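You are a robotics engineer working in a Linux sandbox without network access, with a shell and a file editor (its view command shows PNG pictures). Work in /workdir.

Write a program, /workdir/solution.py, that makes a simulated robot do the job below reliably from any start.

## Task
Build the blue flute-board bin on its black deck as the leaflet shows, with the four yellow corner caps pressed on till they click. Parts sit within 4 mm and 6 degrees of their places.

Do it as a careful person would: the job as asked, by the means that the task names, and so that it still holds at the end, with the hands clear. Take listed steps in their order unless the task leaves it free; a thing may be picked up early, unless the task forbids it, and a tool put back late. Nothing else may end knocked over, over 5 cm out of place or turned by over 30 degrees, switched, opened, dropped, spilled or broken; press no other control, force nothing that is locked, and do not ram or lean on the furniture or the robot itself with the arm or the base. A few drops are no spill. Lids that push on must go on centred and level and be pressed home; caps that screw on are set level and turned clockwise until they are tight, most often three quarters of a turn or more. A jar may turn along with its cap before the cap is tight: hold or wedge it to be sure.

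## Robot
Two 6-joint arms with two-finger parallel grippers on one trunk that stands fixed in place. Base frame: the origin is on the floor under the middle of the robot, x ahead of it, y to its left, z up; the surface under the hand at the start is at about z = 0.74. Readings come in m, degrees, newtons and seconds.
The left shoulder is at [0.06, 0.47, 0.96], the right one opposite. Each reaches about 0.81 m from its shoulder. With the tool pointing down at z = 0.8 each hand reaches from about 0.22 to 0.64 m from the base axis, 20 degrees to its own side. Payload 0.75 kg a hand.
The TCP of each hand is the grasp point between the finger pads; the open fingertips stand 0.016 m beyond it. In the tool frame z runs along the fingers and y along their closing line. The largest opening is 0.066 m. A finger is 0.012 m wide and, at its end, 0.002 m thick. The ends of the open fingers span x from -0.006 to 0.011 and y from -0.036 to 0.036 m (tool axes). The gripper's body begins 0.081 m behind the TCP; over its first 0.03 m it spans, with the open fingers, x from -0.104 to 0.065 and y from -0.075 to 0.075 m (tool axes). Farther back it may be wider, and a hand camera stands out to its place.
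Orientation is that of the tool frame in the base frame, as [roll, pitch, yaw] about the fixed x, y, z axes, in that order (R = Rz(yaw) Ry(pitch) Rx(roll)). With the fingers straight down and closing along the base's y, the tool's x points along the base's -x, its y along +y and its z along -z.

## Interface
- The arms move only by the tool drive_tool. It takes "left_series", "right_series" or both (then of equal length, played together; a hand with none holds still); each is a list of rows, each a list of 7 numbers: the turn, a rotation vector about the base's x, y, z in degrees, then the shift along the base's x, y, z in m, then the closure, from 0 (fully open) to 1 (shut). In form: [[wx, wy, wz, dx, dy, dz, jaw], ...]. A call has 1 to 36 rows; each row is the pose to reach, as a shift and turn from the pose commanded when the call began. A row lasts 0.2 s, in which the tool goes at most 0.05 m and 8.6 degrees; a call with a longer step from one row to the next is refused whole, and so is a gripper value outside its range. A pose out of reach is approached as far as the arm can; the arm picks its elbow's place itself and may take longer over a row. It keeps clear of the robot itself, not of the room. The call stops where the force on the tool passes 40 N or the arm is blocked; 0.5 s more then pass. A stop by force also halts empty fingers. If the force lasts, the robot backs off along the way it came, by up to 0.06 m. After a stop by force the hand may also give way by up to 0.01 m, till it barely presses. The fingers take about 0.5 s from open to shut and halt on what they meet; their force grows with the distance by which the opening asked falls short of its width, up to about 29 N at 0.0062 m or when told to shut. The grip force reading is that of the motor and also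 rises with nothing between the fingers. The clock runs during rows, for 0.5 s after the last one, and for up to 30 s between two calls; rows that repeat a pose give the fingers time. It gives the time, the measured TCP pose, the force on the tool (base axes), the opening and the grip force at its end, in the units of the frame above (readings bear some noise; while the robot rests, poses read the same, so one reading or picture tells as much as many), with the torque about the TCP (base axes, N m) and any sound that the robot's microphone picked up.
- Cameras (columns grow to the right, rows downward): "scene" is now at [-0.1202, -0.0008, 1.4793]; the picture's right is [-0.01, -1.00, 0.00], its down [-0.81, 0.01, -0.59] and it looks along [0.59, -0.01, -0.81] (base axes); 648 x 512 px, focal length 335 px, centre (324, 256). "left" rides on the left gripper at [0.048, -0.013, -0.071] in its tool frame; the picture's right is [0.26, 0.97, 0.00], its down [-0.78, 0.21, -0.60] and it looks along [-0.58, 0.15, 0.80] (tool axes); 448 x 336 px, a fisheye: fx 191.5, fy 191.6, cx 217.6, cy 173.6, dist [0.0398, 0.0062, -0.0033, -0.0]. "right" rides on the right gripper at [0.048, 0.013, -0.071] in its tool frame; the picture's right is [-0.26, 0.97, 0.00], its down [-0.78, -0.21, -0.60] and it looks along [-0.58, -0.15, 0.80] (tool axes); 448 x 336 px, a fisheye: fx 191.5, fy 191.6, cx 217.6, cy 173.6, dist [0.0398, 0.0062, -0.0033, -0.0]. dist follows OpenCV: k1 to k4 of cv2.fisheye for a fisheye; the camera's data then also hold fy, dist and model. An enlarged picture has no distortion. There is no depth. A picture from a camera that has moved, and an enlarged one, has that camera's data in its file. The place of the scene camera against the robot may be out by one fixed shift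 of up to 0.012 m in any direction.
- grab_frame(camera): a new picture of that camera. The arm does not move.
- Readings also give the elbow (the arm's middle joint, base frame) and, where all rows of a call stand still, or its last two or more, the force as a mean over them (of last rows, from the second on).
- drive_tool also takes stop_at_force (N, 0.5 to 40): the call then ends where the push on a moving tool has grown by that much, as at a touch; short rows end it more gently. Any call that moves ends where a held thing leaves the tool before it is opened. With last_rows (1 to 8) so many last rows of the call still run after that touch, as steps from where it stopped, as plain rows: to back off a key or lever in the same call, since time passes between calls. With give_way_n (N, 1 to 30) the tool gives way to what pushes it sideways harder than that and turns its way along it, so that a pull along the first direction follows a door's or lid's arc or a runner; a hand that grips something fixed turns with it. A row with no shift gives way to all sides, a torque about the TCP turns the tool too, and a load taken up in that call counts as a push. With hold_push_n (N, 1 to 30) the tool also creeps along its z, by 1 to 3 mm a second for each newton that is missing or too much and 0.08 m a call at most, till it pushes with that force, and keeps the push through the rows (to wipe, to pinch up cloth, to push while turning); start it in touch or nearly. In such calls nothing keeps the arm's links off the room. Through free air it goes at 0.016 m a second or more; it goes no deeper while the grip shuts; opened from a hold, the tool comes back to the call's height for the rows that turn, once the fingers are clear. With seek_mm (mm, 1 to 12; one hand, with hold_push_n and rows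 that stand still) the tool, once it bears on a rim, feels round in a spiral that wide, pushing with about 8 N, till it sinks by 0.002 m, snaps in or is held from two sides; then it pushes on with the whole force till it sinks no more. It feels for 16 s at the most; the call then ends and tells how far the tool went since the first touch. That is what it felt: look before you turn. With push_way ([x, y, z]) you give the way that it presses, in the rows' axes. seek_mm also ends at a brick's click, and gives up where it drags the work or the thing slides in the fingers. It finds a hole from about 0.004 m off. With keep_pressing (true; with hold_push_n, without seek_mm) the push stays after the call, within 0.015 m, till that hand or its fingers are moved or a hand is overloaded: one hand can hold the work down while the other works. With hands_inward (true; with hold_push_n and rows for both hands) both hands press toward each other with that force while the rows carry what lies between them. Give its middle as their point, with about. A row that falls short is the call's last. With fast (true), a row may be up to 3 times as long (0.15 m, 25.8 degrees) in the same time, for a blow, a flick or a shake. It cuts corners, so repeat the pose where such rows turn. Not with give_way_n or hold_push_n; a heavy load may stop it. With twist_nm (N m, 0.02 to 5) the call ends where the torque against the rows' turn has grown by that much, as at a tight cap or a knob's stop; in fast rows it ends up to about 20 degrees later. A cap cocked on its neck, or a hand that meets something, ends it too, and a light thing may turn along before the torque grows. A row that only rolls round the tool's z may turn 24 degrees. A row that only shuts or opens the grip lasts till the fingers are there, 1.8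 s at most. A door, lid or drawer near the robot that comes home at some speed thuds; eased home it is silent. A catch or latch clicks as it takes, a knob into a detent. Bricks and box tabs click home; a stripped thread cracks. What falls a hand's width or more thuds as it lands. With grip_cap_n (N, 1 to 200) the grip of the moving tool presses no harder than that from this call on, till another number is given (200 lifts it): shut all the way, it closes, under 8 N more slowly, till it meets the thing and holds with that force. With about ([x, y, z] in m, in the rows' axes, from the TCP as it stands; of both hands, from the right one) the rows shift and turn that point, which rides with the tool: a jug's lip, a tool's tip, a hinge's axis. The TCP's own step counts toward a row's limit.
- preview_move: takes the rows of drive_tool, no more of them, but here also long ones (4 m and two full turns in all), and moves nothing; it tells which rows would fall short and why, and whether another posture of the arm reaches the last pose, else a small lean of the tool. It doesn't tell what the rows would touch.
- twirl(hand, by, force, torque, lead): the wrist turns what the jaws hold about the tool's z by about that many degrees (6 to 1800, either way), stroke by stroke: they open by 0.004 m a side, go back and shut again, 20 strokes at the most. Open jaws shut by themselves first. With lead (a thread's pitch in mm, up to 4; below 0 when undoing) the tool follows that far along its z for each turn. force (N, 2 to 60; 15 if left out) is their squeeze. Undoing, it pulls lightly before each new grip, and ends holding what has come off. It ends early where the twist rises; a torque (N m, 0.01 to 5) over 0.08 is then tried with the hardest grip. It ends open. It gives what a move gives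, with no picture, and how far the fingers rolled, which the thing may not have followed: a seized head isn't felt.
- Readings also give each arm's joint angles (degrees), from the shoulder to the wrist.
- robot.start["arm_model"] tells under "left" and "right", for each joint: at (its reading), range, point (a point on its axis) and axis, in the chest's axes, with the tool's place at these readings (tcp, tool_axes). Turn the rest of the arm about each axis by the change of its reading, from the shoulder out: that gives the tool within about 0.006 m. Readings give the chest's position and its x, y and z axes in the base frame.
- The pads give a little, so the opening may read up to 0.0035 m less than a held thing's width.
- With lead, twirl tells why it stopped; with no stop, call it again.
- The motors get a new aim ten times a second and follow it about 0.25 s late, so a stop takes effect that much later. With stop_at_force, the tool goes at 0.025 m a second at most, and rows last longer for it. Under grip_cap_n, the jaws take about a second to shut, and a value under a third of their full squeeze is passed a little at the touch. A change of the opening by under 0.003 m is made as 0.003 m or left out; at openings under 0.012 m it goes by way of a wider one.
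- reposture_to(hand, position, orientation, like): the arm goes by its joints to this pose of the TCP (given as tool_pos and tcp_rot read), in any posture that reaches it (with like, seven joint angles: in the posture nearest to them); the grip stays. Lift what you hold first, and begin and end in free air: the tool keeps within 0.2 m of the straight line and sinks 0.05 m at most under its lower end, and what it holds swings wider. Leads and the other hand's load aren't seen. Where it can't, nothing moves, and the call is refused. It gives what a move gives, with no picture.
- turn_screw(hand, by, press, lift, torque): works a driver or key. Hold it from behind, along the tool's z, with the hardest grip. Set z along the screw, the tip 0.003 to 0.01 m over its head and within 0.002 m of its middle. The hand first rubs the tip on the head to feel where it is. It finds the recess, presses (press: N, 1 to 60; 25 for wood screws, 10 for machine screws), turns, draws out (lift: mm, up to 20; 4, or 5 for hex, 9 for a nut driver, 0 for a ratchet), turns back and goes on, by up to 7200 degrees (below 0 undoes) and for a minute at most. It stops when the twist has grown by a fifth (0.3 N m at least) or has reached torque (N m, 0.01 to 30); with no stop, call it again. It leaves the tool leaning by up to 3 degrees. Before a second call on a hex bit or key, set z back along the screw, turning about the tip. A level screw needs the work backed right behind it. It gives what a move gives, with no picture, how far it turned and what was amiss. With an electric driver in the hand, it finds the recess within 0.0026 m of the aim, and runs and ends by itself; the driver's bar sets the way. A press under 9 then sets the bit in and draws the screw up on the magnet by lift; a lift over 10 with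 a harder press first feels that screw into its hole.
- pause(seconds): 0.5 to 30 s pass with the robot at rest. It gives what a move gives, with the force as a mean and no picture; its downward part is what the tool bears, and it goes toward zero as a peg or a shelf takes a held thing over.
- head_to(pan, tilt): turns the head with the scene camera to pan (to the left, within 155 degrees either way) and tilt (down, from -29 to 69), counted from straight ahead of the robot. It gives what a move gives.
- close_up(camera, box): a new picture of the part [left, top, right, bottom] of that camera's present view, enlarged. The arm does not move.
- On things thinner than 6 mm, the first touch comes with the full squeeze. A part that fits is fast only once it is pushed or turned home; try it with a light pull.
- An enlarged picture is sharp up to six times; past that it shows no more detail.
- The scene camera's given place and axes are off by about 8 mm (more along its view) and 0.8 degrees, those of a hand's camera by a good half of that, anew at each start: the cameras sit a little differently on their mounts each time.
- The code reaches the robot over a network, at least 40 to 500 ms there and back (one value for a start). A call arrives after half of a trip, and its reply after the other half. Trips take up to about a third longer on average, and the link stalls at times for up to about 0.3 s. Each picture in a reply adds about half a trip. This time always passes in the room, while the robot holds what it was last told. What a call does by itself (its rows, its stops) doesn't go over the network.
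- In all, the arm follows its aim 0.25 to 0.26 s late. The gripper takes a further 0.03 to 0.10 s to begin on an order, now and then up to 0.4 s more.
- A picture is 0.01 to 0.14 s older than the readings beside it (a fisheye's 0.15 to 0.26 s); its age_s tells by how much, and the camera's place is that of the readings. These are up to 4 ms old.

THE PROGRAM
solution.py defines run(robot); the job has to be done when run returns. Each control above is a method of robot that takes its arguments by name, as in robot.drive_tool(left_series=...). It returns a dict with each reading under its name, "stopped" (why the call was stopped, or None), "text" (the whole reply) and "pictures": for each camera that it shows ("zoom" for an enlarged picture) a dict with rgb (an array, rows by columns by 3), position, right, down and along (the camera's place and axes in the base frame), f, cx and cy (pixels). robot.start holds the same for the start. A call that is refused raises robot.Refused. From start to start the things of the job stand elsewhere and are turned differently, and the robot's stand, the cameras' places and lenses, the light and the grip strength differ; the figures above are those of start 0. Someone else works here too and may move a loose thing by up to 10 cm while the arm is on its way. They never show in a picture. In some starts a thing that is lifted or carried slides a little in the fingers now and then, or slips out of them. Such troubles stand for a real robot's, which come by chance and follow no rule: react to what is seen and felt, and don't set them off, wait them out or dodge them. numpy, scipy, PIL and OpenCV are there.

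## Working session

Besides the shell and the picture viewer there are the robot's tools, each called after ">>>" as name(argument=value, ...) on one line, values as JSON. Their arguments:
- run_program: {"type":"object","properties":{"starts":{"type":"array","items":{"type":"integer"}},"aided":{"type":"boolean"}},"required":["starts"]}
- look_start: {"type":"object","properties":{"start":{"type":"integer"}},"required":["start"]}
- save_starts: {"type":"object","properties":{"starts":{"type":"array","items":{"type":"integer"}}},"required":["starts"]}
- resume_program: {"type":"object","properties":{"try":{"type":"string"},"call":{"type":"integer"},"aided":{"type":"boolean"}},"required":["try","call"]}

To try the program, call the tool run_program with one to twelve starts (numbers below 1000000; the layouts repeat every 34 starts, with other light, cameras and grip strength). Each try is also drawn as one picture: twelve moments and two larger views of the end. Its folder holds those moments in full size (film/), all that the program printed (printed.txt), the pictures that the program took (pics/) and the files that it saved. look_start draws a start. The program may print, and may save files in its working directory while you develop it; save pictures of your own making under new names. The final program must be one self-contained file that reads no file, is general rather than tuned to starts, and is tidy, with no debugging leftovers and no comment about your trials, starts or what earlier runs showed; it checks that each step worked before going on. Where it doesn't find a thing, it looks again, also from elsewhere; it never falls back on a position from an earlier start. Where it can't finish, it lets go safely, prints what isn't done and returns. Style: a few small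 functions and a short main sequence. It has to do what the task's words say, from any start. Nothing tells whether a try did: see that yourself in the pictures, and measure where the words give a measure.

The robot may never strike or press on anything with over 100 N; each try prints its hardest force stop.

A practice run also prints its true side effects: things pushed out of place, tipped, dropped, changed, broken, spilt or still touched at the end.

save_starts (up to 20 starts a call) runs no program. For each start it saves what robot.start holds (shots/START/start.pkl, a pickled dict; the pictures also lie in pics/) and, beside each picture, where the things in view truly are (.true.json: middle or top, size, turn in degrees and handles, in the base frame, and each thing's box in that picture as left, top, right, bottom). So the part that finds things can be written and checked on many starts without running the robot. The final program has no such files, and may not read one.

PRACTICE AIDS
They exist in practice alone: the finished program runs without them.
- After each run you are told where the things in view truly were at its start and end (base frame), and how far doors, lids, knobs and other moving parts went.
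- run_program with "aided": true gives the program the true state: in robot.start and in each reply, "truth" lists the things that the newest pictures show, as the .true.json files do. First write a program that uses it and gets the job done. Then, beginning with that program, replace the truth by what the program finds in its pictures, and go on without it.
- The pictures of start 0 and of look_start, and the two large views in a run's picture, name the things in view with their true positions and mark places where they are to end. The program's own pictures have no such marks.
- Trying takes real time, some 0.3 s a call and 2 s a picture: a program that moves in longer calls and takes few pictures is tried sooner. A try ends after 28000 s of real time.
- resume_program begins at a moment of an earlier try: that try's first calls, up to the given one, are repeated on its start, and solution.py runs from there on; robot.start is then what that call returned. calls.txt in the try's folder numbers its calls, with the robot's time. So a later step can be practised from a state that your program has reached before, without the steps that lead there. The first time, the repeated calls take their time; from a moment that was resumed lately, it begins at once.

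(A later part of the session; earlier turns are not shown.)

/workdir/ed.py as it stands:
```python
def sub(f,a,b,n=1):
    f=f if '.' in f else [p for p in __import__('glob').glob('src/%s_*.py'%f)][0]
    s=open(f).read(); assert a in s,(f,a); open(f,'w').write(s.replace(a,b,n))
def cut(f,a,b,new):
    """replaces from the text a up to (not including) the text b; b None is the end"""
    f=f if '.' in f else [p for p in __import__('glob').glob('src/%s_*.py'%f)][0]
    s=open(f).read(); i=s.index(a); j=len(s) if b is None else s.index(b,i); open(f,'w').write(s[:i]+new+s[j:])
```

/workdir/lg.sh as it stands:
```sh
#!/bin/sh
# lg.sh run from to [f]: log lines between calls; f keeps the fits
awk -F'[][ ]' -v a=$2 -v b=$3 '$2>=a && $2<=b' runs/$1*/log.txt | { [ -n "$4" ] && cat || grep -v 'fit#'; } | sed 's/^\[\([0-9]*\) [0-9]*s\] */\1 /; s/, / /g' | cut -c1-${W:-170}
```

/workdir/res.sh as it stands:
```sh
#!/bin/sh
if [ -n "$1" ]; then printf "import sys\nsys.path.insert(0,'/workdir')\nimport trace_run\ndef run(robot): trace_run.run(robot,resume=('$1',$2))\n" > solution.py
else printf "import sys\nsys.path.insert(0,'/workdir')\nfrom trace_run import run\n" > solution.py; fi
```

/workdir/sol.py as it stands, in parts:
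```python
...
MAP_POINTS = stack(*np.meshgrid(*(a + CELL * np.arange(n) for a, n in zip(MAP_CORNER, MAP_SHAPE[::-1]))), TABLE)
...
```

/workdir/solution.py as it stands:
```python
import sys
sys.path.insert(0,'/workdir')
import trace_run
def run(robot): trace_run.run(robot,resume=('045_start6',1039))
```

```bash
cd /workdir && cat dbg.py | head -120; cp sol.py solution.py
```

```text
"""development helpers: logging, overlays, recording of fits, truth"""
import os,sys,time,pickle,io,numpy as np,cv2
np.set_printoptions(linewidth=200,suppress=True,precision=2)
LOG=[None]; N=[0]; P=[0]; CALLS=[0]; T0=time.time()
def log(*a):
    if LOG[0] is None: LOG[0]=open('log.txt','a',buffering=1)
    print('[%d %ds]'%(CALLS[0],time.time()-T0),*a,file=LOG[0])
def overlay(S,pic,bodies,solids,scale=1.5):
    im=cv2.resize(pic.rgb,None,fx=scale,fy=scale,interpolation=cv2.INTER_CUBIC); im=(255*(im/255.)**0.75).astype(np.uint8)
    e=S.Edges(pic,bodies,solids,False)
    if len(e.owner):
        f,s=e.contrasts(0); ok=((abs(f)<.8)&(s>.15)).any(1)
        for p,o in zip(e.pixels,ok): cv2.circle(im,tuple(((p+.5)*scale*16-8).astype(int)),13,(0,255,0) if o else (255,0,0),-1,cv2.LINE_AA,4)
    return im
def row(ims):
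    H=max(i.shape[0] for i in ims); return np.hstack([np.pad(i,((0,H-i.shape[0]),(0,0),(0,0))) for i in ims])
def shapes(S):
    out={}
    for k,v in vars(S).items():
        if isinstance(v,S.Shape): out[k]=v
        elif isinstance(v,S.Kind): out[k+'.shape']=v.shape
    out['F0'],out['F1']=S.FINGERS
    return out
def dump(S,name,pictures,bodies,free,solids,reach):
    names={id(v):k for k,v in shapes(S).items()}; order=[]
    def ix(b):
        if b is None: return None
        if not any(b is o for o in order): ix(b.parent); order.append(b)
        return [b is o for o in order].index(True)
    rec=dict(pictures=[(ix(p.camera),p.info) for p in pictures],bodies=[ix(b) for b in bodies],free=[(ix(b),d) for b,d in free.items()],solids=[ix(b) for b in solids],reach=reach)
    rec['tree']=[(b.name,names.get(id(b.shape)),b.colour,b.local,ix(b.parent),{k:v for k,v in vars(b).items() if k in ('gains',)}) for b in order]
    pickle.dump(rec,open(name,'wb'))
def load(S,name):
    rec=pickle.load(open(name,'rb')); sh=shapes(S); B=[]; run=os.path.dirname(os.path.dirname(name))
    for n,s,c,l,p,x in rec['tree']: b=S.Body(n,sh.get(s),c,l,None if p is None else B[p]); vars(b).update(x); B.append(b)
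    files=sorted((f for f in os.listdir(run+'/pics') if f.endswith('.png') and not f.startswith('000_')),key=lambda f:int(f.split('_')[0]))
    pics=[S.Picture(B[c],dict(d,rgb=cv2.imread(os.path.join(run,'pics',d['file'] if isinstance(d['file'],str) else files[d['file']]))[...,::-1].copy())) for c,d in rec['pictures']]
    return pics,[B[k] for k in rec['bodies']],{B[k]:d for k,d in rec['free']},[B[k] for k in rec['solids']],rec['reach']
def delta(S,A,B): D=S.inv(A)@B; return np.r_[D[:3,3],S.turn_between(np.eye(4),D)]
def hook(S,robot):
    f0=S.fit; p0=S.Picture.__init__; os.makedirs('ov',exist_ok=True)
    for k,d in robot.start.get('pictures',{}).items(): d['file']='000_%s.png'%k
    def init(self,camera,data): p0(self,camera,data); self.info={k:v for k,v in data.items() if k!='rgb'}
    S.Picture.__init__=init
    def fit(pictures,bodies,free,solids,reach=0):
        name='%03d'%N[0]; N[0]+=1; dump(S,'ov/%s.pkl'%name,pictures,bodies,free,solids,reach)
        before={b:b.local for b in free}; t=time.time(); r=f0(pictures,bodies,free,solids,reach); t=time.time()-t
        short=lambda b:b.name.split()[-1]
        if not(len(bodies)==1 and list(free)==list(bodies)): log('fit#%s %.1fs'%(name,t),' '.join('%s=%.2f'%(short(b)[:2],S.share(r,b)) for b in r),'|',' '.join('%s[%s]'%(short(b),' '.join('%.1f'%v for v in delta(S,before[b],b.local))) for b in free if abs(delta(S,before[b],b.local)).max()>0.7))
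        return r
    S.fit=fit
    class R:
        start=robot.start; Refused=robot.Refused; truth=None
        def __getattr__(s,k):
            def call(**a):
                CALLS[0]+=1; o=getattr(robot,k)(**a)
                for c,d in (o.get('pictures') or {}).items(): d['file']=P[0]; P[0]+=1
                if o.get('truth'): R.truth=o['truth']
                if k in ('drive_tool','reposture_to'):
                    known=('stops so far','t:','left_','right_','left joints','right joints','chest','head')
                    extra=[l[:150] for l in o['text'].split('\n') if not l.startswith(known)]
                    if extra: log('  says',extra)
                return o
            return call
    return R()
def named(S):
    out=shapes(S); out.update({k:v for k,v in vars(S).items() if isinstance(v,S.Kind)}); return out
def keep(S,rig):
    names={id(v):k for k,v in named(S).items()}; names[id(rig.robot)]='robot'
    class Pk(pickle.Pickler):
        def persistent_id(s,o): return names.get(id(o))
    for c in (rig.scene,rig.left.camera,rig.right.camera): c.first.masks={}
    Pk(open('state_%d.pkl'%CALLS[0],'wb')).dump(rig); log('SURVEY')
def resume(S,robot,run,call):
    import glob
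    robot=hook(S,robot); CALLS[0]=call; names=named(S); names['robot']=robot
    class Un(pickle.Unpickler):
        def persistent_load(s,k): return names[k]
    rig=Un(open(glob.glob('/workdir/runs/%s*/state_%d.pkl'%(run,call))[0],'rb')).load()
    if not hasattr(rig,'platform'): rig.platform=S.Body('platform',S.PLATFORM,'black')
    for a in rig.arms: a.learnt=np.zeros((2,6)) if a.learnt.ndim==1 else a.learnt; a.solids=sorted(a.solids,key=lambda b:b.name!='link')
    rig.failed=getattr(rig,'failed',[]); rig.begun=True
    return robot,rig
```

>>> run_program(starts=[34,38])

```text
start 34: the program ran to its end; ended at 1481 s after 1302 calls; force stops 0; side effects: none; picture: runs/048_start34/film.png
truly, at the start (base frame, m): bin deck middle [0.355, 0.103, 0.754], turned -59.0 degrees; grooved corner post middle [0.603, -0.093, 0.806], turned -101.0 degrees; grooved corner post middle [0.593, -0.147, 0.806], turned -11.0 degrees; grooved corner post middle [0.583, -0.201, 0.806], turned -101.0 degrees; grooved corner post middle [0.573, -0.255, 0.806], turned -11.0 degrees; long bin wall middle [0.559, 0.383, 0.791], turned -104.0 degrees; edge channel middle [0.494, -0.187, 0.748], turned -90.0 degrees; long bin wall middle [0.608, 0.371, 0.791], turned -104.0 degrees; edge channel middle [0.367, -0.362, 0.748], turned 153.0 degrees; short bin wall middle [0.414, 0.421, 0.793], turned -104.0 degrees; short bin wall middle [0.463, 0.408, 0.793], turned -104.0 degrees; short bin wall middle [0.511, 0.396, 0.793], turned -104.0 degrees; corner cap middle [0.568, 0.051, 0.748], turned -56.0 degrees; corner cap middle [0.309, -0.13, 0.748], turned 13.0 degrees; corner cap middle [0.365, -0.272, 0.748], turned -27.0 degrees; corner cap middle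 [0.23, -0.082, 0.748], turned 13.0 degrees
truly, at the end (base frame, m): bin deck middle [0.378, 0.136, 0.754], turned 28.0 degrees; grooved corner post middle [0.433, 0.245, 0.806], turned -152.0 degrees; grooved corner post middle [0.257, 0.15, 0.806], turned -62.0 degrees; grooved corner post middle [0.323, 0.027, 0.806], turned 28.0 degrees; grooved corner post middle [0.5, 0.122, 0.806], turned 118.0 degrees; long bin wall middle [0.345, 0.198, 0.811], turned 28.0 degrees; edge channel middle [0.344, 0.197, 0.85], turned -151.0 degrees; long bin wall middle [0.411, 0.074, 0.811], turned 28.0 degrees; edge channel middle [0.41, 0.074, 0.85], turned -152.0 degrees; short bin wall middle [0.378, 0.136, 0.791], turned 118.0 degrees; short bin wall middle [0.29, 0.088, 0.813], turned 118.0 degrees; short bin wall middle [0.466, 0.184, 0.813], turned 118.0 degrees; corner cap middle [0.5, 0.122, 0.866], turned -40.0 degrees; corner cap middle [0.257, 0.15, 0.866], turned -50.0 degrees; corner cap middle [0.323, 0.027, 0.866], turned -2.0 degrees; corner cap middle [0.433, 0.245, 0.866], turned 99.0 degrees
Trouble: the channel does not enter its seat
The bin is built.

start 38: the program ran to its end; ended at 1305 s after 1078 calls; force stops 0; side effects: none; picture: runs/048_start38/film.png
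truly, at the start (base frame, m): bin deck middle [0.321, 0.116, 0.754], turned 80.0 degrees; grooved corner post middle [0.526, -0.053, 0.806], turned -88.0 degrees; grooved corner post middle [0.528, -0.108, 0.806], turned 2.0 degrees; grooved corner post middle [0.53, -0.163, 0.806], turned -88.0 degrees; grooved corner post middle [0.532, -0.218, 0.806], turned 2.0 degrees; long bin wall middle [0.392, 0.412, 0.791], turned -71.0 degrees; edge channel middle [0.335, -0.353, 0.748], turned -37.0 degrees; long bin wall middle [0.44, 0.428, 0.791], turned -71.0 degrees; edge channel middle [0.303, -0.14, 0.748], turned 150.0 degrees; short bin wall middle [0.25, 0.364, 0.793], turned -71.0 degrees; short bin wall middle [0.297, 0.38, 0.793], turned -71.0 degrees; short bin wall middle [0.345, 0.396, 0.793], turned -71.0 degrees; corner cap middle [0.466, -0.321, 0.748], turned -75.0 degrees; corner cap middle [0.615, 0.22, 0.748], turned 131.0 degrees; corner cap middle [0.638, -0.304, 0.748], turned 97.0 degrees; corner cap middle [0.457, -0.222, 0.748], turned 62.0 degrees
truly, at the end (base frame, m): bin deck middle [0.368, -0.018, 0.754], turned -110.0 degrees; grooved corner post middle [0.269, -0.088, 0.806], turned -20.0 degrees; grooved corner post middle [0.401, -0.136, 0.807], turned 70.0 degrees; grooved corner post middle [0.468, 0.053, 0.806], turned 160.0 degrees; grooved corner post middle [0.336, 0.1, 0.806], turned -110.0 degrees; long bin wall middle [0.434, -0.042, 0.811], turned 70.0 degrees; edge channel middle [0.433, -0.043, 0.85], turned 70.0 degrees; long bin wall middle [0.303, 0.006, 0.811], turned 70.0 degrees; edge channel middle [0.303, 0.005, 0.85], turned -110.0 degrees; short bin wall middle [0.367, -0.018, 0.791], turned -20.0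 degrees; short bin wall middle [0.402, 0.077, 0.813], turned -20.0 degrees; short bin wall middle [0.335, -0.112, 0.813], turned -20.0 degrees; corner cap middle [0.468, 0.053, 0.866], turned 9.0 degrees; corner cap middle [0.336, 0.1, 0.866], turned 54.0 degrees; corner cap middle [0.269, -0.088, 0.866], turned 116.0 degrees; corner cap middle [0.4, -0.137, 0.866], turned 38.0 degrees
Trouble: the channel is not where it was
The bin is built.
```

View /workdir/runs/048_start34/film.png

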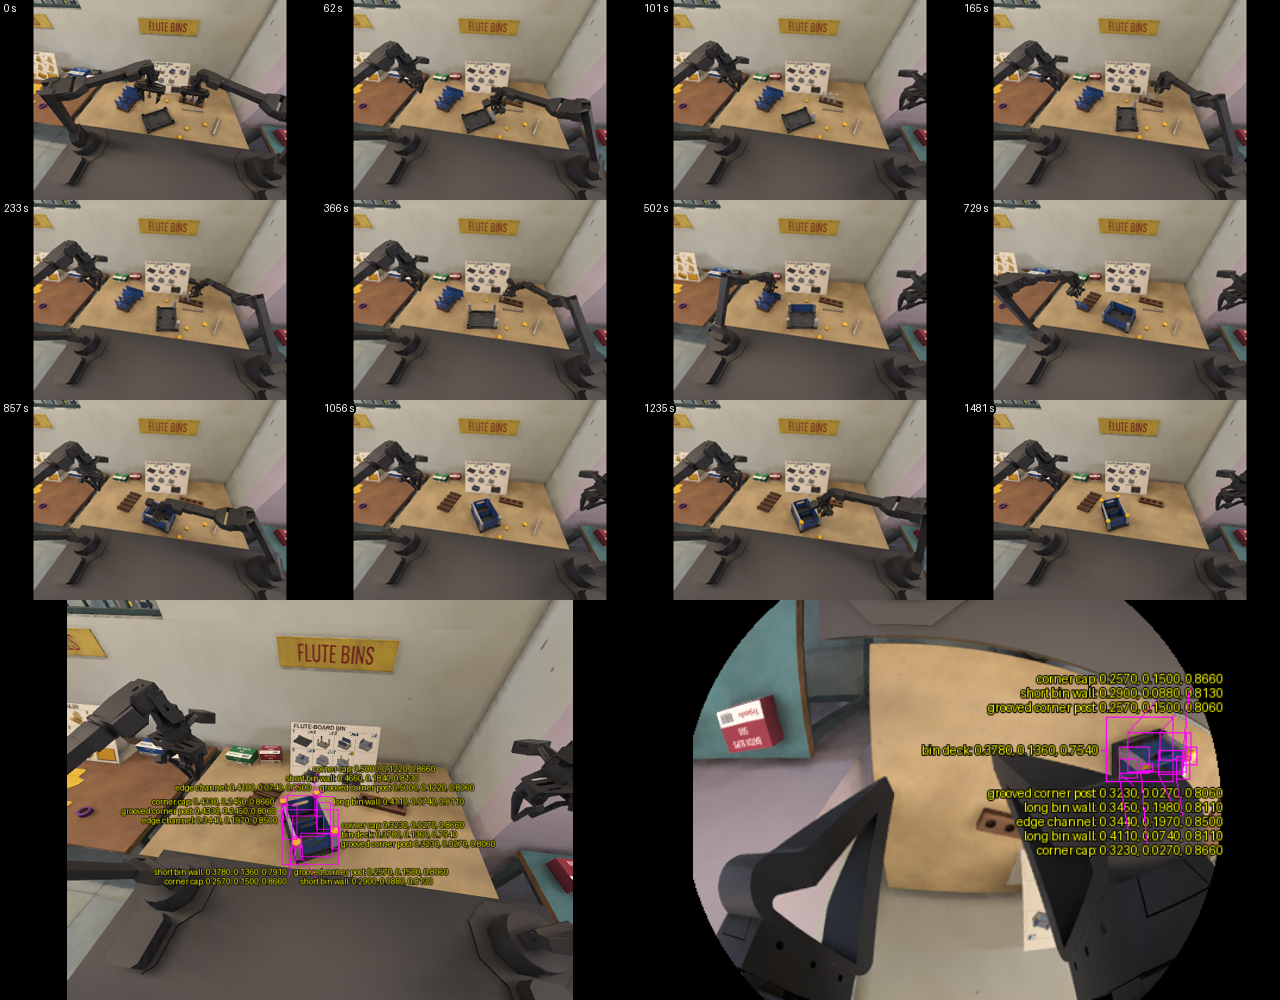

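```bash
cd /workdir; mkdir -p v/src_048 && cp src/*.py v/src_048/ && cp sol.py v/sol_048.py; python - <<'E'
from ed import *
sub('dbg.py',"    rig.failed=getattr(rig,'failed',[]); rig.begun=True","    rig.failed=getattr(rig,'failed',[]); rig.begun=True\n    if not hasattr(rig,'ground'): rig.ground=(abs(S.MAP_POINTS[...,0]-350)<200)&(rig.floor.mean(1,keepdims=True)>.1)|rig.floor; rig.platform.local=np.eye(4)")
E
./res.sh; cat solution.py; ls v/STOP v/HOOK.py; df -h /workdir | tail -1; du -sh runs
```

```text
import sys
sys.path.insert(0,'/workdir')
from trace_run import run
/dev/vda        252G   19G   63G  23% /
18G	runsls: cannot access 'v/STOP': No such file or directory
ls: cannot access 'v/HOOK.py': No such file or directory
```

>>> run_program(starts=[45,35,36,40,41,42], aided=true)

```text
start 45: the program ran to its end; ended at 1362 s after 1277 calls; force stops 0; side effects: none; picture: runs/049_start45/film.png
truly, at the start (base frame, m): bin deck middle [0.354, 0.073, 0.754], turned 22.0 degrees; grooved corner post middle [0.506, -0.119, 0.806], turned -71.0 degrees; grooved corner post middle [0.524, -0.171, 0.806], turned 19.0 degrees; grooved corner post middle [0.542, -0.223, 0.806], turned -71.0 degrees; grooved corner post middle [0.56, -0.275, 0.806], turned 19.0 degrees; long bin wall middle [0.498, 0.334, 0.791], turned -93.0 degrees; edge channel middle [0.271, -0.225, 0.748], turned 57.0 degrees; long bin wall middle [0.548, 0.332, 0.791], turned -93.0 degrees; edge channel middle [0.307, -0.392, 0.748], turned 42.0 degrees; short bin wall middle [0.348, 0.342, 0.793], turned -93.0 degrees; short bin wall middle [0.398, 0.34, 0.793], turned -93.0 degrees; short bin wall middle [0.448, 0.337, 0.793], turned -93.0 degrees; corner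 cap middle [0.526, -0.005, 0.748], turned 107.0 degrees; corner cap middle [0.361, -0.197, 0.748], turned 162.0 degrees; corner cap middle [0.394, -0.116, 0.748], turned -162.0 degrees; corner cap middle [0.586, -0.404, 0.748], turned -27.0 degrees
truly, at the end (base frame, m): bin deck middle [0.37, 0.101, 0.754], turned 146.0 degrees; grooved corner post middle [0.492, 0.104, 0.806], turned 146.0 degrees; grooved corner post middle [0.325, 0.215, 0.806], turned -124.0 degrees; grooved corner post middle [0.414, -0.013, 0.806], turned 56.0 degrees; grooved corner post middle [0.248, 0.098, 0.806], turned -34.0 degrees; long bin wall middle [0.331, 0.043, 0.811], turned 146.0 degrees; edge channel middle [0.331, 0.043, 0.85], turned -34.0 degrees; long bin wall middle [0.409, 0.159, 0.811], turned 146.0 degrees; edge channel middle [0.409, 0.159, 0.85], turned -34.0 degrees; short bin wall middle [0.371, 0.101, 0.791], turned -124.0 degrees; short bin wall middle [0.286, 0.156, 0.813], turned -124.0 degrees; short bin wall middle [0.453, 0.045, 0.813], turned -124.0 degrees; corner cap middle [0.492, 0.104, 0.866], turned 84.0 degrees; corner cap middle [0.325, 0.215, 0.866], turned -117.0 degrees; corner cap middle [0.414, -0.013, 0.866], turned 130.0 degrees; corner cap middle [0.248, 0.098, 0.866], turned 38.0 degrees
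The bin is built.

start 35: the program ran to its end; ended at 1622 s after 1134 calls; force stops 0; side effects: none; picture: runs/049_start35/film.png
truly, at the start (base frame, m): bin deck middle [0.426, 0.118, 0.754], turned -37.0 degrees; grooved corner post middle [0.437, -0.184, 0.806], turned -107.0 degrees; grooved corner post middle [0.421, -0.236, 0.806], turned -17.0 degrees; grooved corner post middle [0.406, -0.289, 0.806], turned -107.0 degrees; grooved corner post middle [0.39, -0.342, 0.806], turned -17.0 degrees; long bin wall middle [0.389, 0.394, 0.791], turned -71.0 degrees; edge channel middle [0.301, -0.326, 0.748], turned 86.0 degrees; long bin wall middle [0.436, 0.411, 0.791], turned -71.0 degrees; edge channel middle [0.437, -0.442, 0.748], turned -162.0 degrees; short bin wall middle [0.248, 0.344, 0.793], turned -71.0 degrees; short bin wall middle [0.295, 0.361, 0.793], turned -71.0 degrees; short bin wall middle [0.342, 0.377, 0.793], turned -71.0 degrees; corner cap middle [0.245, 0.177, 0.748], turned -55.0 degrees; corner cap middle [0.209, -0.139, 0.748], turned -96.0 degrees; corner cap middle [0.313, -0.164, 0.748], turned 68.0 degrees; corner cap middle [0.53, -0.125, 0.748], turned -136.0 degrees
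truly, at the end (base frame, m): bin deck middle [0.37, 0.021, 0.754], turned -116.0 degrees; grooved corner post middle [0.351, 0.141, 0.806], turned -116.0 degrees; grooved corner post middle [0.263, -0.037, 0.806], turned -26.0 degrees; grooved corner post middle [0.477, 0.079, 0.806], turned 154.0 degrees; grooved corner post middle [0.388, -0.1, 0.806], turned 64.0 degrees; long bin wall middle [0.432, -0.011, 0.811], turned -116.0 degrees; edge channel middle [0.432, -0.011, 0.85], turned 64.0 degrees; long bin wall middle [0.307, 0.051, 0.811], turned -117.0 degrees; edge channel middle [0.307, 0.051, 0.85], turned -117.0 degrees; short bin wall middle [0.37, 0.021, 0.791], turned -26.0 degrees; short bin wall middle [0.325, -0.069, 0.813], turned -27.0 degrees; short bin wall middle [0.414, 0.111, 0.813], turned -27.0 degrees; corner cap middle [0.351, 0.141, 0.866], turned 58.0 degrees; corner cap middle [0.477, 0.079, 0.866], turned 155.0 degrees; corner cap middle [0.263, -0.037, 0.866], turned 4.0 degrees; corner cap middle [0.388, -0.1, 0.866], turned -170.0 degrees
The bin is built.

start 36: the program ran to its end; ended at 1217 s after 1131 calls; force stops 0; side effects: none; picture: runs/049_start36/film.png
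truly, at the start (base frame, m): bin deck middle [0.449, 0.019, 0.754], turned 85.0 degrees; grooved corner post middle [0.48, -0.224, 0.806], turned -119.0 degrees; grooved corner post middle [0.454, -0.272, 0.806], turned -29.0 degrees; grooved corner post middle [0.427, -0.32, 0.806], turned -119.0 degrees; grooved corner post middle [0.4, -0.368, 0.806], turned -29.0 degrees; long bin wall middle [0.485, 0.31, 0.791], turned -58.0 degrees; edge channel middle [0.621, -0.188, 0.748], turned -91.0 degrees; long bin wall middle [0.527, 0.337, 0.791], turned -58.0 degrees; edge channel middle [0.241, -0.347, 0.748], turned 97.0 degrees; short bin wall middle [0.358, 0.23, 0.793], turned -58.0 degrees; short bin wall middle [0.401, 0.256, 0.793], turned -58.0 degrees; short bin wall middle [0.443, 0.283, 0.793], turned -58.0 degrees; corner cap middle [0.548, -0.147, 0.748], turned -173.0 degrees; corner cap middle [0.225, -0.071, 0.748], turned -163.0 degrees; corner cap middle [0.289, -0.131, 0.748], turned 161.0 degrees; corner cap middle [0.37, -0.141, 0.748], turned -24.0 degrees
truly, at the end (base frame, m): bin deck middle [0.408, 0.04, 0.754], turned -154.0 degrees; grooved corner post middle [0.349, -0.067, 0.806], turned 26.0 degrees; grooved corner post middle [0.528, 0.021, 0.806], turned 116.0 degrees; grooved corner post middle [0.287, 0.059, 0.806], turned -63.0 degrees; grooved corner post middle [0.467, 0.147, 0.806], turned -154.0 degrees; long bin wall middle [0.378, 0.103, 0.811], turned 26.0 degrees; edge channel middle [0.439, -0.023, 0.85], turned -154.0 degrees; long bin wall middle [0.439, -0.023, 0.811], turned 26.0 degrees; edge channel middle [0.378, 0.104, 0.85], turned 26.0 degrees; short bin wall middle [0.407, 0.041, 0.791], turned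 -64.0 degrees; short bin wall middle [0.498, 0.085, 0.813], turned -64.0 degrees; short bin wall middle [0.319, -0.004, 0.813], turned -64.0 degrees; corner cap middle [0.349, -0.067, 0.866], turned 171.0 degrees; corner cap middle [0.467, 0.147, 0.866], turned -106.0 degrees; corner cap middle [0.528, 0.021, 0.866], turned 88.0 degrees; corner cap middle [0.287, 0.059, 0.866], turned -56.0 degrees
The bin is built.

start 40: the program ran to its end; ended at 1114 s after 1095 calls; force stops 0; side effects: none; picture: runs/049_start40/film.png
truly, at the start (base frame, m): bin deck middle [0.294, 0.158, 0.754], turned 83.0 degrees; grooved corner post middle [0.406, -0.144, 0.806], turned -74.0 degrees; grooved corner post middle [0.421, -0.197, 0.806], turned 16.0 degrees; grooved corner post middle [0.436, -0.25, 0.806], turned -74.0 degrees; grooved corner post middle [0.451, -0.303, 0.806], turned 16.0 degrees; long bin wall middle [0.368, 0.424, 0.791], turned -93.0 degrees; edge channel middle [0.245, -0.141, 0.748], turned -84.0 degrees; long bin wall middle [0.417, 0.421, 0.791], turned -93.0 degrees; edge channel middle [0.285, -0.016, 0.748], turned -2.0 degrees; short bin wall middle [0.218, 0.432, 0.793], turned -93.0 degrees; short bin wall middle [0.268, 0.429, 0.793], turned -93.0 degrees; short bin wall middle [0.318, 0.426, 0.793], turned -93.0 degrees; corner cap middle [0.305, -0.152, 0.748], turned 8.0 degrees; corner cap middle [0.546, -0.16, 0.748], turned 39.0 degrees; corner cap middle [0.213, -0.315, 0.748], turned 16.0 degrees; corner cap middle [0.304, -0.063, 0.748], turned -169.0 degrees
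truly, at the end (base frame, m): bin deck middle [0.391, 0.041, 0.754], turned -30.0 degrees; grooved corner post middle [0.339, 0.151, 0.806], turned -120.0 degrees; grooved corner post middle [0.269, 0.029, 0.806], turned -30.0 degrees; grooved corner post middle [0.444, -0.069, 0.806], turned 60.0 degrees; grooved corner post middle [0.513, 0.052, 0.806], turned 150.0 degrees; long bin wall middle [0.357, -0.02, 0.811], turned -30.0 degrees; edge channel middle [0.425, 0.102, 0.85], turned -30.0 degrees; long bin wall middle [0.425, 0.102, 0.811], turned -30.0 degrees; edge channel middle [0.357, -0.02, 0.85], turned -30.0 degrees; short bin wall middle [0.391, 0.041, 0.791], turned 60.0 degrees; short bin wall middle [0.304, 0.09, 0.813], turned 61.0 degrees; short bin wall middle [0.478, -0.009, 0.813], turned 61.0 degrees; corner cap middle [0.339, 0.151, 0.866], turned 156.0 degrees; corner cap middle [0.444, -0.069, 0.866], turned -146.0 degrees; corner cap middle [0.269, 0.029, 0.866], turned -14.0 degrees; corner cap middle [0.513, 0.052, 0.866], turned -75.0 degrees
Trouble: the channel has slid
The bin is built.

start 41: the program ran to its end; ended at 1182 s after 1140 calls; force stops 1, the hardest at 40 N; side effects: none; picture: runs/049_start41/film.png
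truly, at the start (base frame, m): bin deck middle [0.456, 0.055, 0.754], turned -173.0 degrees; grooved corner post middle [0.519, -0.193, 0.806], turned -86.0 degrees; grooved corner post middle [0.523, -0.248, 0.806], turned 4.0 degrees; grooved corner post middle [0.526, -0.303, 0.806], turned -86.0 degrees; grooved corner post middle [0.529, -0.358, 0.806], turned 4.0 degrees; long bin wall middle [0.417, 0.35, 0.791], turned -63.0 degrees; edge channel middle [0.284, -0.353, 0.748], turned -85.0 degrees; long bin wall middle [0.462, 0.373, 0.791], turned -63.0 degrees; edge channel middle [0.335, -0.158, 0.748], turned 8.0 degrees; short bin wall middle [0.284, 0.281, 0.793], turned -63.0 degrees; short bin wall middle [0.328, 0.304, 0.793], turned -63.0 degrees; short bin wall middle [0.373, 0.327, 0.793], turned -63.0 degrees; corner cap middle [0.637, -0.338, 0.748], turned 8.0 degrees; corner cap middle [0.448, -0.246, 0.748], turned 14.0 degrees; corner cap middle [0.522, -0.492, 0.748], turned 126.0 degrees; corner cap middle [0.497, -0.105, 0.748], turned -99.0 degrees
truly, at the end (base frame, m): bin deck middle [0.363, -0.014, 0.754], turned -119.0 degrees; grooved corner post middle [0.254, -0.068, 0.806], turned -29.0 degrees; grooved corner post middle [0.351, 0.107, 0.806], turned -119.0 degrees; grooved corner post middle [0.473, 0.039, 0.806], turned 151.0 degrees; grooved corner post middle [0.376, -0.136, 0.806], turned 61.0 degrees; long bin wall middle [0.424, -0.049, 0.811], turned 61.0 degrees; edge channel middle [0.302, 0.018, 0.85], turned -119.0 degrees; long bin wall middle [0.302, 0.019, 0.811], turned 61.0 degrees; edge channel middle [0.424, -0.049, 0.85], turned 61.0 degrees; short bin wall middle [0.363, -0.013, 0.791], turned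 -29.0 degrees; short bin wall middle [0.412, 0.073, 0.813], turned -29.0 degrees; short bin wall middle [0.314, -0.102, 0.813], turned -29.0 degrees; corner cap middle [0.473, 0.039, 0.866], turned 30.0 degrees; corner cap middle [0.254, -0.068, 0.866], turned 80.0 degrees; corner cap middle [0.376, -0.136, 0.866], turned -167.0 degrees; corner cap middle [0.351, 0.107, 0.866], turned -110.0 degrees
Trouble: the cap does not go home
The bin is built.

start 42: the program ran to its end; ended at 1321 s after 1165 calls; force stops 0; side effects: none; picture: runs/049_start42/film.png
truly, at the start (base frame, m): bin deck middle [0.365, 0.175, 0.754], turned 169.0 degrees; grooved corner post middle [0.47, -0.171, 0.806], turned -118.0 degrees; grooved corner post middle [0.443, -0.219, 0.806], turned -28.0 degrees; grooved corner post middle [0.417, -0.268, 0.806], turned -118.0 degrees; grooved corner post middle [0.391, -0.316, 0.806], turned -28.0 degrees; long bin wall middle [0.5, 0.397, 0.791], turned -102.0 degrees; edge channel middle [0.262, -0.231, 0.748], turned -90.0 degrees; long bin wall middle [0.549, 0.387, 0.791], turned -102.0 degrees; edge channel middle [0.5, -0.101, 0.748], turned -174.0 degrees; short bin wall middle [0.353, 0.429, 0.793], turned -102.0 degrees; short bin wall middle [0.402, 0.418, 0.793], turned -102.0 degrees; short bin wall middle [0.451, 0.408, 0.793], turned -102.0 degrees; corner cap middle [0.725, -0.267, 0.748], turned -138.0 degrees; corner cap middle [0.407, 0.016, 0.748], turned 164.0 degrees; corner cap middle [0.633, -0.127, 0.748], turned 83.0 degrees; corner cap middle [0.489, 0.019, 0.748], turned -162.0 degrees
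truly, at the end (base frame, m): bin deck middle [0.331, -0.008, 0.754], turned -89.0 degrees; grooved corner post middle [0.399, 0.094, 0.806], turned -179.0 degrees; grooved corner post middle [0.404, -0.106, 0.806], turned 91.0 degrees; grooved corner post middle [0.264, -0.109, 0.806], turned 1.0 degrees; grooved corner post middle [0.259, 0.091, 0.806], turned -89.0 degrees; long bin wall middle [0.261, -0.01, 0.811], turned 91.0 degrees; edge channel middle [0.401, -0.007, 0.85], turned -89.0 degrees; long bin wall middle [0.401, -0.007, 0.811], turned 91.0 degrees; edge channel middle [0.262, -0.01, 0.85], turned -89.0 degrees; short bin wall middle [0.332, -0.007, 0.791], turned -179.0 degrees; short bin wall middle [0.328, 0.092, 0.813], turned -179.0 degrees; short bin wall middle [0.333, -0.107, 0.813], turned -179.0 degrees; corner cap middle [0.399, 0.094, 0.866], turned -133.0 degrees; corner cap middle [0.264, -0.109, 0.866], turned 129.0 degrees; corner cap middle [0.259, 0.091, 0.866], turned 156.0 degrees; corner cap middle [0.404, -0.106, 0.866], turned 146.0 degrees
Trouble: the cap is not where it was
The bin is built.
```

```bash
cd /workdir; for s in 45 35 36 40 41 42; do echo == $s; grep -E 'TROUBLE|DIFFERS|POSTURE|ACROSS|LAY' runs/049_start$s/log.txt | cut -c1-220 | head -14; grep -c DRAG runs/049_start$s/log.txt; done
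```

```text
== 45
11
== 35
[14 63s]   DIFFERS ['cap(209,-139,-96) e[104.0, -25.0, -0.0] a-0 tilt0']
4
== 36
4
== 40
[14 59s]   DIFFERS ['channel(285,-16,-2) e[10.0, -0.0, 0.0] a-0 tilt0', 'cap(213,-315,16) e[92.0, 163.0, -0.0] a0 tilt0']
[82 153s]   DIFFERS ['channel(285,-16,-2) e[10.0, -0.0, -0.0] a-0 tilt0']
[142 240s]   DIFFERS ['channel(285,-16,-2) e[9.0, -0.0, -0.0] a-0 tilt0']
[175 310s]   DIFFERS ['channel(285,-16,-2) e[10.0, -0.0, -0.0] a-0 tilt0']
[238 406s]   DIFFERS ['channel(285,-16,-2) e[10.0, -0.0, -0.0] a-0 tilt0']
[300 495s]   DIFFERS ['channel(285,-16,-2) e[10.0, -0.0, -0.0] a-0 tilt0']
[360 583s]   DIFFERS ['channel(285,-16,-2) e[10.0, -0.0, -0.0] a-0 tilt0']
[420 670s]   DIFFERS ['channel(285,-16,-2) e[10.0, -0.0, -0.0] a-0 tilt0']
[485 770s]   DIFFERS ['channel(285,-16,-2) e[9.0, -0.0, -0.0] a-0 tilt0']
[549 870s]   DIFFERS ['channel(285,-16,-2) e[10.0, -0.0, -0.0] a-0 tilt0']
[624 977s]   DIFFERS ['channel(285,-16,-2) e[10.0, -0.0, -0.0] a-0 tilt0']
[683 1069s]   DIFFERS ['channel(285,-16,-2) e[9.0, -0.0, -0.0] a-0 tilt0']
[711 1119s]   DIFFERS ['channel(285,-16,-2) e[9.0, -0.0, -0.0] a-0 tilt0']
[735 1159s] TROUBLE the channel has slid
3
== 41
[1009 1544s] TROUBLE the cap does not go home
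[1017 1560s]   DIFFERS ['cap(255,-391,-15) e[-13.0, -2.0, -3.0] a-0 tilt28']
[1017 1560s] LAY cap (520,-480,0)
[1031 1585s] POSTURE cap (523,-484,-3) 30 True
4
== 42
[1089 1749s] TROUBLE the cap is not where it was
[1098 1759s] POSTURE cap (748,-319,-7) 30 True
3
```

```bash
cd /workdir && echo 40; ./lg.sh 049_start40 711 760; echo 41; ./lg.sh 049_start41 965 1035; echo 42; ./lg.sh 049_start42 1060 1110 f; grep DRAG runs/049_start45/log.txt | cut -c1-150
```

```text
40
711 DIFFERS ['channel(285,-16,-2) e[9.0 -0.0 -0.0] a-0 tilt0']
711 TAKE left channel (290,-18,-2) lean 10 head -2 tilt 0 cost 0.0
735 TROUBLE the channel has slid
739 SURVEY
742 DIFFERS ['channel(250,411,-20) e[-4.0 -7.0 1.0] a0 tilt10']
742 LAY channel (500,540,-60)
752 SURVEY
756 POSTURE channel (504,533,-59) 12 True
756 TAKE left channel (504,533,-59) lean 0 head -59 tilt 0 cost 0.7
41
984 INSERT cap (100,70,-60) joints [64 55 52 -4 42 4]
991 offset [-5.2 -11.1 44.3 -0.0 -0.3 -0.1] grip [-0.2 -0.2 -0.3] lean [-0.1 0.2] Fz -1.7
996 offset [0.1 -0.3 14.8 0.2 -0.1 -0.0] grip [-0.2 -0.5 -0.4] lean [-0.1 0.2] Fz 4.5
1000 offset [0.5 -0.0 3.3 0.1 -0.1 0.0] grip [-0.2 -0.5 -0.3] lean [-0.3 -0.1] Fz 4.8
1002 press 10 sank 1.7 F [1.2 3.1 13.0] opening 28.5
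1004 press 15 sank 0.0 F [0.7 3.0 16.6] opening 28.5
1006 press 20 sank 0.3 F [0.8 2.3 19.6] opening 28.5
1008 press 26 sank 0.9 F [6.5 14.1 23.9] opening 28.5
1009 says ['stopped in row 7 (right hand): the force on the tool passed its limit at 40 N (the readings are from after the stop); the commanded pose is now the me']
1009 press 32 sank 3.8 F [-2.6 -3.5 5.0] opening 28.5
1009 TROUBLE the cap does not go home
1014 SURVEY
1017 DIFFERS ['cap(255,-391,-15) e[-13.0 -2.0 -3.0] a-0 tilt28']
1017 LAY cap (520,-480,0)
1027 SURVEY
1031 POSTURE cap (523,-484,-3) 30 True
1031 TAKE right cap (498,-114,12) lean 30 head 102 tilt 0 cost 1.8
42
1063 fit#524 0.5s ca=0.87 de=0.76 di=0.63 wa=0.75 wa=0.00 wa=0.83 wa=0.55 po=0.00 po=0.00 po=0.00 po=0.80 ca=0.00 ca=0.00 ch=0.33 ch=0.88 | 
1063 offset [-0.0 -0.4 2.6 -0.1 -0.1 -0.3] grip [0.5 -1.3 0.1] lean [0.2 0.3] Fz 4.7
1065 press 10 sank 1.1 F [4.4 9.6 13.4] opening 28.6
1066 says ['heard: snap']
1067 press 15 sank 1.5 F [-3.1 -4.6 13.6] opening 28.6
1072 fit#525 0.4s ca=0.91 de=0.75 di=0.67 wa=0.89 wa=0.00 wa=0.83 wa=0.50 po=0.00 po=0.00 po=0.00 po=0.80 ca=0.00 ca=0.00 ch=0.82 ch=0.91 | 
1072 seated [0.1 0.1 0.3 -0.1 0.0 -0.1]
1074 SURVEY
1077 fit#526 0.6s ra=0.97 di=0.80 wa=0.53 wa=0.65 wa=0.67 wa=0.27 de=0.81 st=0.96 po=0.65 po=0.56 po=0.47 po=0.62 ca=0.68 ca=0.53 ca=0.68 ca=0.66 ch=0.92 ch=0.93 | 
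1077 TAKE right cap (728,-260,7) lean 40 head 7 tilt 0 cost 2.4
1081 fit#527 0.2s ra=0.00 di=0.00 wa=0.00 wa=0.00 wa=0.00 wa=0.00 de=0.00 st=0.00 po=0.00 po=0.00 po=0.00 po=0.00 ca=0.00 ca=0.00 ca=0.62 ca=0.00 ch=0.00 ch=0.00 | hand[9
1081 fit#528 0.2s ra=0.00 di=0.00 wa=0.00 wa=0.00 wa=0.00 wa=0.00 de=0.00 st=0.00 po=0.00 po=0.00 po=0.00 po=0.00 ca=0.00 ca=0.00 ca=0.65 ca=0.00 ch=0.00 ch=0.00 | hand[0
1081 fit#529 0.2s ra=0.00 di=0.00 wa=0.00 wa=0.00 wa=0.00 wa=0.00 de=0.00 st=0.00 po=0.00 po=0.00 po=0.00 po=0.00 ca=0.00 ca=0.00 ca=0.63 ca=0.00 ch=0.00 ch=0.00 | hand[-
1081 fit#530 0.2s ra=0.00 di=0.00 wa=0.00 wa=0.00 wa=0.00 wa=0.00 de=0.00 st=0.00 po=0.00 po=0.00 po=0.00 po=0.00 ca=0.00 ca=0.00 ca=0.66 ca=0.00 ch=0.00 ch=0.00 | hand[0
1084 fit#531 0.2s ca=0.85 | hand[-1.0 -0.9 2.8 -0.5 0.7 0.3]
1089 fit#532 0.1s ca=0.00 | 
1089 fit#533 0.1s ca=0.01 | hand[1.7 0.0 0.5 -0.0 0.0 0.0] cap[1.5 -0.3 0.0 0.0 0.0 -0.0]
1089 fit#534 0.1s ca=0.02 | cap[5.8 -2.2 0.0 0.0 0.0 0.0]
1089 TROUBLE the cap is not where it was
1094 SURVEY
1098 POSTURE cap (748,-319,-7) 30 True
1098 fit#553 0.8s ra=0.97 di=0.79 wa=0.52 wa=0.68 wa=0.52 wa=0.37 de=0.77 st=0.96 po=0.64 po=0.57 po=0.59 po=0.61 ca=0.67 ca=0.56 ca=0.66 ch=0.92 ch=0.93 ca=0.63 | 
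1098 TAKE right cap (748,-319,-7) lean 40 head 23 tilt 0 cost 2.9
1102 fit#554 0.2s ra=0.00 di=0.00 wa=0.00 wa=0.00 wa=0.00 wa=0.00 de=0.00 st=0.00 po=0.00 po=0.00 po=0.00 po=0.00 ca=0.00 ca=0.00 ca=0.00 ch=0.00 ch=0.00 ca=0.27 | hand[-
1102 fit#555 0.2s ra=0.00 di=0.00 wa=0.00 wa=0.00 wa=0.00 wa=0.00 de=0.00 st=0.00 po=0.00 po=0.00 po=0.00 po=0.00 ca=0.00 ca=0.00 ca=0.00 ch=0.00 ch=0.00 ca=0.27 | 
1102 fit#556 0.2s ra=0.00 di=0.00 wa=0.00 wa=0.00 wa=0.00 wa=0.00 de=0.00 st=0.00 po=0.00 po=0.00 po=0.00 po=0.00 ca=0.00 ca=0.00 ca=0.00 ch=0.00 ch=0.00 ca=0.27 | hand[-
1102 fit#557 0.2s ra=0.00 di=0.00 wa=0.00 wa=0.00 wa=0.00 wa=0.00 de=0.00 st=0.00 po=0.00 po=0.00 po=0.00 po=0.00 ca=0.00 ca=0.00 ca=0.00 ch=0.00 ch=0.00 ca=0.27 | 
1105 fit#558 0.1s ca=0.76 | hand[0.5 1.2 1.1 -0.2 -0.1 0.1]
[139 245s] DRAG left post (273,-24,22) lean 10 head 22 tilt 0 cost 0.0 (340,78,22) -> (354,68,-90) 14
[484 770s] DRAG left post (307,-24,4) lean 10 head -86 tilt 0 cost 0.0 (370,81,-86) -> (336,122,-99) 4
[730 1169s] DRAG left short wall (320,22,-9) lean 10 head -9 tilt 0 cost 0.0 (336,120,-99) -> (354,68,171) 11
[989 1569s] DRAG left short wall (261,85,-96) lean 10 head -96 tilt 0 cost 0.0 (361,75,174) -> (354,122,144) 5
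[1017 1620s] DRAG left short wall (276,181,-123) lean 10 head -123 tilt 0 cost 0.0 (360,126,147) -> (354,122,144) 2
[1048 1668s] DRAG left short wall (276,180,-123) lean 10 head -123 tilt 0 cost 0.0 (360,126,147) -> (354,122,144) 2
[1077 1712s] DRAG left short wall (276,180,-123) lean 10 head -123 tilt 0 cost 0.0 (360,125,147) -> (354,122,144) 2
[1107 1753s] DRAG left short wall (276,180,-123) lean 10 head -123 tilt 0 cost 0.0 (359,125,147) -> (354,122,144) 2
[1137 1796s] DRAG left short wall (275,181,-124) lean 10 head -124 tilt 0 cost 0.0 (358,125,146) -> (354,122,144) 2
[1165 1838s] DRAG left short wall (275,181,-124) lean 10 head -124 tilt 0 cost 0.0 (358,125,146) -> (354,122,144) 2
[1194 1884s] DRAG left short wall (275,181,-124) lean 10 head -124 tilt 0 cost 0.0 (358,125,146) -> (354,104,144) 2
```

```bash
cd /workdir && for s in 41 45 35 36 40 42; do echo == $s; awk '/INSERT cap/{p=1} p' runs/049_start$s/log.txt | grep -E 'INSERT|press|snap' | sed 's/^\[\([0-9]*\) [0-9]*s\] */\1 /; s/, / /g; s/ opening.*//; s/says \[.heard: //' | awk '/INSERT/{printf "\n%s ", $0; next} {$1=""; printf "|%s", $0}' | cut -c1-330; echo; done; ls runs/049_start45/state_1*; cat t3.py
```

```text
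== 41

861 INSERT cap (-100,-70,0) joints [51 34 84 -11 56 53] | press 10 sank 1.1 F [5.5 6.9 15.6]| press 15 sank 0.2 F [5.3 7.3 19.0]| snap']| press 20 sank 1.1 F [4.3 6.1 21.8]
923 INSERT cap (-100,70,-0) joints [68 31 89 -8 51 39] | press 10 sank 2.2 F [-0.9 -0.2 10.0]| press 15 sank 0.2 F [1.4 6.6 17.4]| snap']| press 20 sank 1.5 F [1.1 4.0 20.1]
984 INSERT cap (100,70,-60) joints [64 55 52 -4 42 4] | press 10 sank 1.7 F [1.2 3.1 13.0]| press 15 sank 0.0 F [0.7 3.0 16.6]| press 20 sank 0.3 F [0.8 2.3 19.6]| press 26 sank 0.9 F [6.5 14.1 23.9]| press 32 sank 3.8 F [-2.6 -3.5 5.0]
1056 INSERT cap (100,70,-60) joints [59 58 47 20 49 -45] | press 10 sank 0.2 F [4.8 9.9 14.4]| snap']| press 15 sank 1.4 F [-2.5 -5.9 15.3]
1108 INSERT cap (100,-70,-60) joints [49 55 52 9 42 -20] | press 10 sank 0.8 F [11.4 11.5 15.7]| press 15 sank 0.1 F [7.4 8.1 17.8]| snap']| press 20 sank 1.2 F [5.1 5.7 20.5]

== 45

846 INSERT cap (100,70,-90) joints [64 50 57 12 68 -52] | press 10 sank 1.3 F [3.2 5.8 14.8]| press 15 sank 0.1 F [-1.3 -3.4 15.7]| snap']| press 20 sank 0.9 F [2.8 5.1 21.8]
902 INSERT cap (-100,70,150) joints [47 57 45 4 60 -6] | press 10 sank 1.0 F [-2.0 -1.6 13.6]| press 15 sank 0.2 F [11.2 11.0 20.4]| snap']| press 20 sank 1.2 F [7.5 6.9 22.8]
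961 INSERT cap (100,-70,-60) joints [72 55 56 -21 32 33] | snap']| press 10 sank 1.2 F [4.5 15.0 13.5]| press 5 sank 0.3 F [-2.1 1.2 10.4]| press 5 sank 0.0 F [2.9 -2.5 13.4]| press 5 sank 0.7 F [2.5 -3.8 12.8]| press 5 sank 0.8 F [1.7 -0.9 9.9]| press 5 sank 0.1 F [-1.0 -0.4 10.2]| press 5 sank 0.3 F [-1.1 2.0 7.2]| press 5 san
1247 INSERT cap (-100,-70,180) joints [51 73 20 6 48 -4] | press 10 sank 0.2 F [7.1 8.8 15.1]| snap']| press 15 sank 1.2 F [4.7 5.3 18.7]

== 35

930 INSERT cap (100,70,90) joints [53 43 69 -13 67 79] | press 10 sank 2.5 F [3.2 4.3 12.1]| snap']| press 15 sank 1.3 F [1.1 1.1 14.8]
991 INSERT cap (100,-70,60) joints [68 35 82 -8 52 32] | press 10 sank 0.7 F [-1.1 -1.6 14.5]| press 15 sank -0.2 F [4.0 10.3 21.5]| snap']| press 20 sank 1.2 F [0.6 -0.2 19.3]
1047 INSERT cap (-100,-70,-150) joints [-47 30 90 -2 53 8] | snap']| press 10 sank 1.9 F [3.9 -1.5 11.6]
1099 INSERT cap (-100,70,-0) joints [58 61 46 -26 33 35] | press 10 sank 2.7 F [8.9 13.0 13.2]| snap']| press 15 sank 1.6 F [6.9 12.8 16.6]

== 36

887 INSERT cap (-100,-70,-30) joints [58 39 75 -5 64 70] | press 10 sank 1.7 F [1.3 2.2 11.5]| press 15 sank 0.1 F [1.2 2.3 18.1]| snap']| press 20 sank 1.4 F [0.9 3.2 21.8]
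943 INSERT cap (-100,70,-60) joints [68 52 52 1 67 18] | press 10 sank 0.2 F [1.7 5.9 14.5]| snap']| press 15 sank 1.2 F [2.0 5.9 15.6]
1005 INSERT cap (100,-70,-120) joints [46 59 43 7 48 -6] | press 10 sank 0.4 F [-5.7 -5.4 11.2]| snap']| press 15 sank 0.9 F [12.0 11.5 20.0]| press 5 sank 0.3 F [-3.1 -5.6 6.4]
1093 INSERT cap (100,70,30) joints [-35 46 67 -13 58 67] | snap']| press 10 sank 1.8 F [6.5 -4.1 12.6]

== 40

855 INSERT cap (100,70,120) joints [-52 48 60 0 63 -1] | press 10 sank 0.3 F [7.3 -10.1 16.0]| press 15 sank 0.0 F [3.0 -2.6 17.1]| snap']| press 20 sank 0.9 F [8.1 -11.6 20.9]
914 INSERT cap (100,-70,-150) joints [71 55 48 -2 58 8] | press 10 sank 1.2 F [-5.3 -12.1 9.9]| snap']| press 15 sank 1.1 F [1.4 4.1 17.3]
972 INSERT cap (-100,70,180) joints [-38 32 93 33 39 -69] | snap']| press 10 sank 1.4 F [4.6 -4.3 14.0]| press 5 sank 0.5 F [1.5 -3.5 13.5]
1060 INSERT cap (-100,-70,0) joints [58 54 52 26 76 80] | press 10 sank 0.1 F [-1.7 -4.2 12.7]| snap']| press 15 sank 0.9 F [-1.9 -1.6 16.9]

== 42

850 INSERT cap (-100,70,-120) joints [62 50 58 6 53 -19] | press 10 sank -0.2 F [2.7 5.1 15.0]| snap']| press 15 sank 1.5 F [0.8 -0.1 15.8]
925 INSERT cap (-100,-70,-150) joints [58 63 41 -9 38 14] | snap']| press 10 sank 2.7 F [-7.2 -10.7 10.3]| press 5 sank 0.2 F [0.2 -1.3 9.7]
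1047 INSERT cap (100,70,-30) joints [62 55 51 29 60 -69] | press 10 sank 1.1 F [4.4 9.6 13.4]| snap']| press 15 sank 1.5 F [-3.1 -4.6 13.6]
1128 INSERT cap (100,-70,-90) joints [66 60 46 -31 44 51] | press 10 sank 0.3 F [3.6 8.5 13.8]| press 15 sank -0.2 F [3.9 10.7 18.6]| snap']| press 20 sank 1.3 F [5.1 12.9 22.2]

runs/049_start45/state_10.pkl
runs/049_start45/state_1014.pkl
runs/049_start45/state_1045.pkl
runs/049_start45/state_1074.pkl
runs/049_start45/state_1104.pkl
runs/049_start45/state_1134.pkl
runs/049_start45/state_1162.pkl
runs/049_start45/state_1191.pkl
runs/049_start45/state_1219.pkl
runs/049_start45/state_1274.pkl
runs/049_start45/state_135.pkl
runs/049_start45/state_170.pkl
"""kinematic dry run of the planner from the recorded surveys"""
from t5 import *
def cached(s):
    f=f'v/rig{s}.pkl'; names=dbg.named(S); ids={id(v):k for k,v in names.items()}
    class Pk(pickle.Pickler):
        def persistent_id(s,o): return ids.get(id(o))
    class Un(pickle.Unpickler):
        def persistent_load(s,k): return names[k]
    if s not in ALL:
        import off; rig,tr=off.load(s); off.from_truth(rig,tr); chart_room(rig,TopView([rig.scene.first])); o=cached(0); rig.floor,rig.room=o.floor,o.room; return rig
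    if not os.path.exists(f):
        rig,_=replay(s); del rig.picture; rig.robot=None; rig.shown=None; Pk(open(f,'wb')).dump(rig)
    rig=Un(open(f,'rb')).load()
    for arm in rig.arms: arm.error=np.eye(4) if os.environ.get('NOERR') else arm.error
    return rig
def dry(s,verbose=False):
    rig=cached(s); out=[]; lean=lambda w:round(float(arccos(-w.grasp[2,2])))
    W=[0]
    def take(w): W[0]=w; out.append('%s%s%d%s'%(w.arm.side[0].upper(),w.part.name[:2],lean(w),'t%d'%w.tilt if w.tilt else ''))
    def insert(arm,part,seat):
        q=arm.joints_for(rig.deck.T@seat@shift(z=part.kind.gates[0])@W[0].grasp); out[-1]+='(b%d p%d)'%(q[2],q[4]) if q[2]<33 or q[4]<28 else ''; part.parent,part.local,part.seat=rig.deck,seat,seat
    def lay(arm,part,spot): part.local=spot; out[-1]+='>aside'
    def drag(w,path): rig.deck.local=path[-1]; out.append('[%s%s]'%(w.arm.side[0].upper(),w.part.name[:2]))
    S.take,S.insert,S.lay_down,S.drag=take,insert,lay,drag; S.look_around=lambda r:None; t=time.time()
    try:
        for _ in range(45):
            kind,seats=open_seats(rig)
            if not seats: break
            advance(rig,kind,seats)
        else: out.append('LOOP')
    except Trouble as e: out.append('TROUBLE '+str(e)+str([p.T[:2,3].round().tolist() for p in rig.all(kind) if p.parent is not rig.deck]))
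    print(s,'%.0fs'%(time.time()-t),'n=%d'%len(out),' '.join(out),flush=True); return rig
if __name__=='__main__':
    for s in map(int,sys.argv[1:]): dry(s)
```

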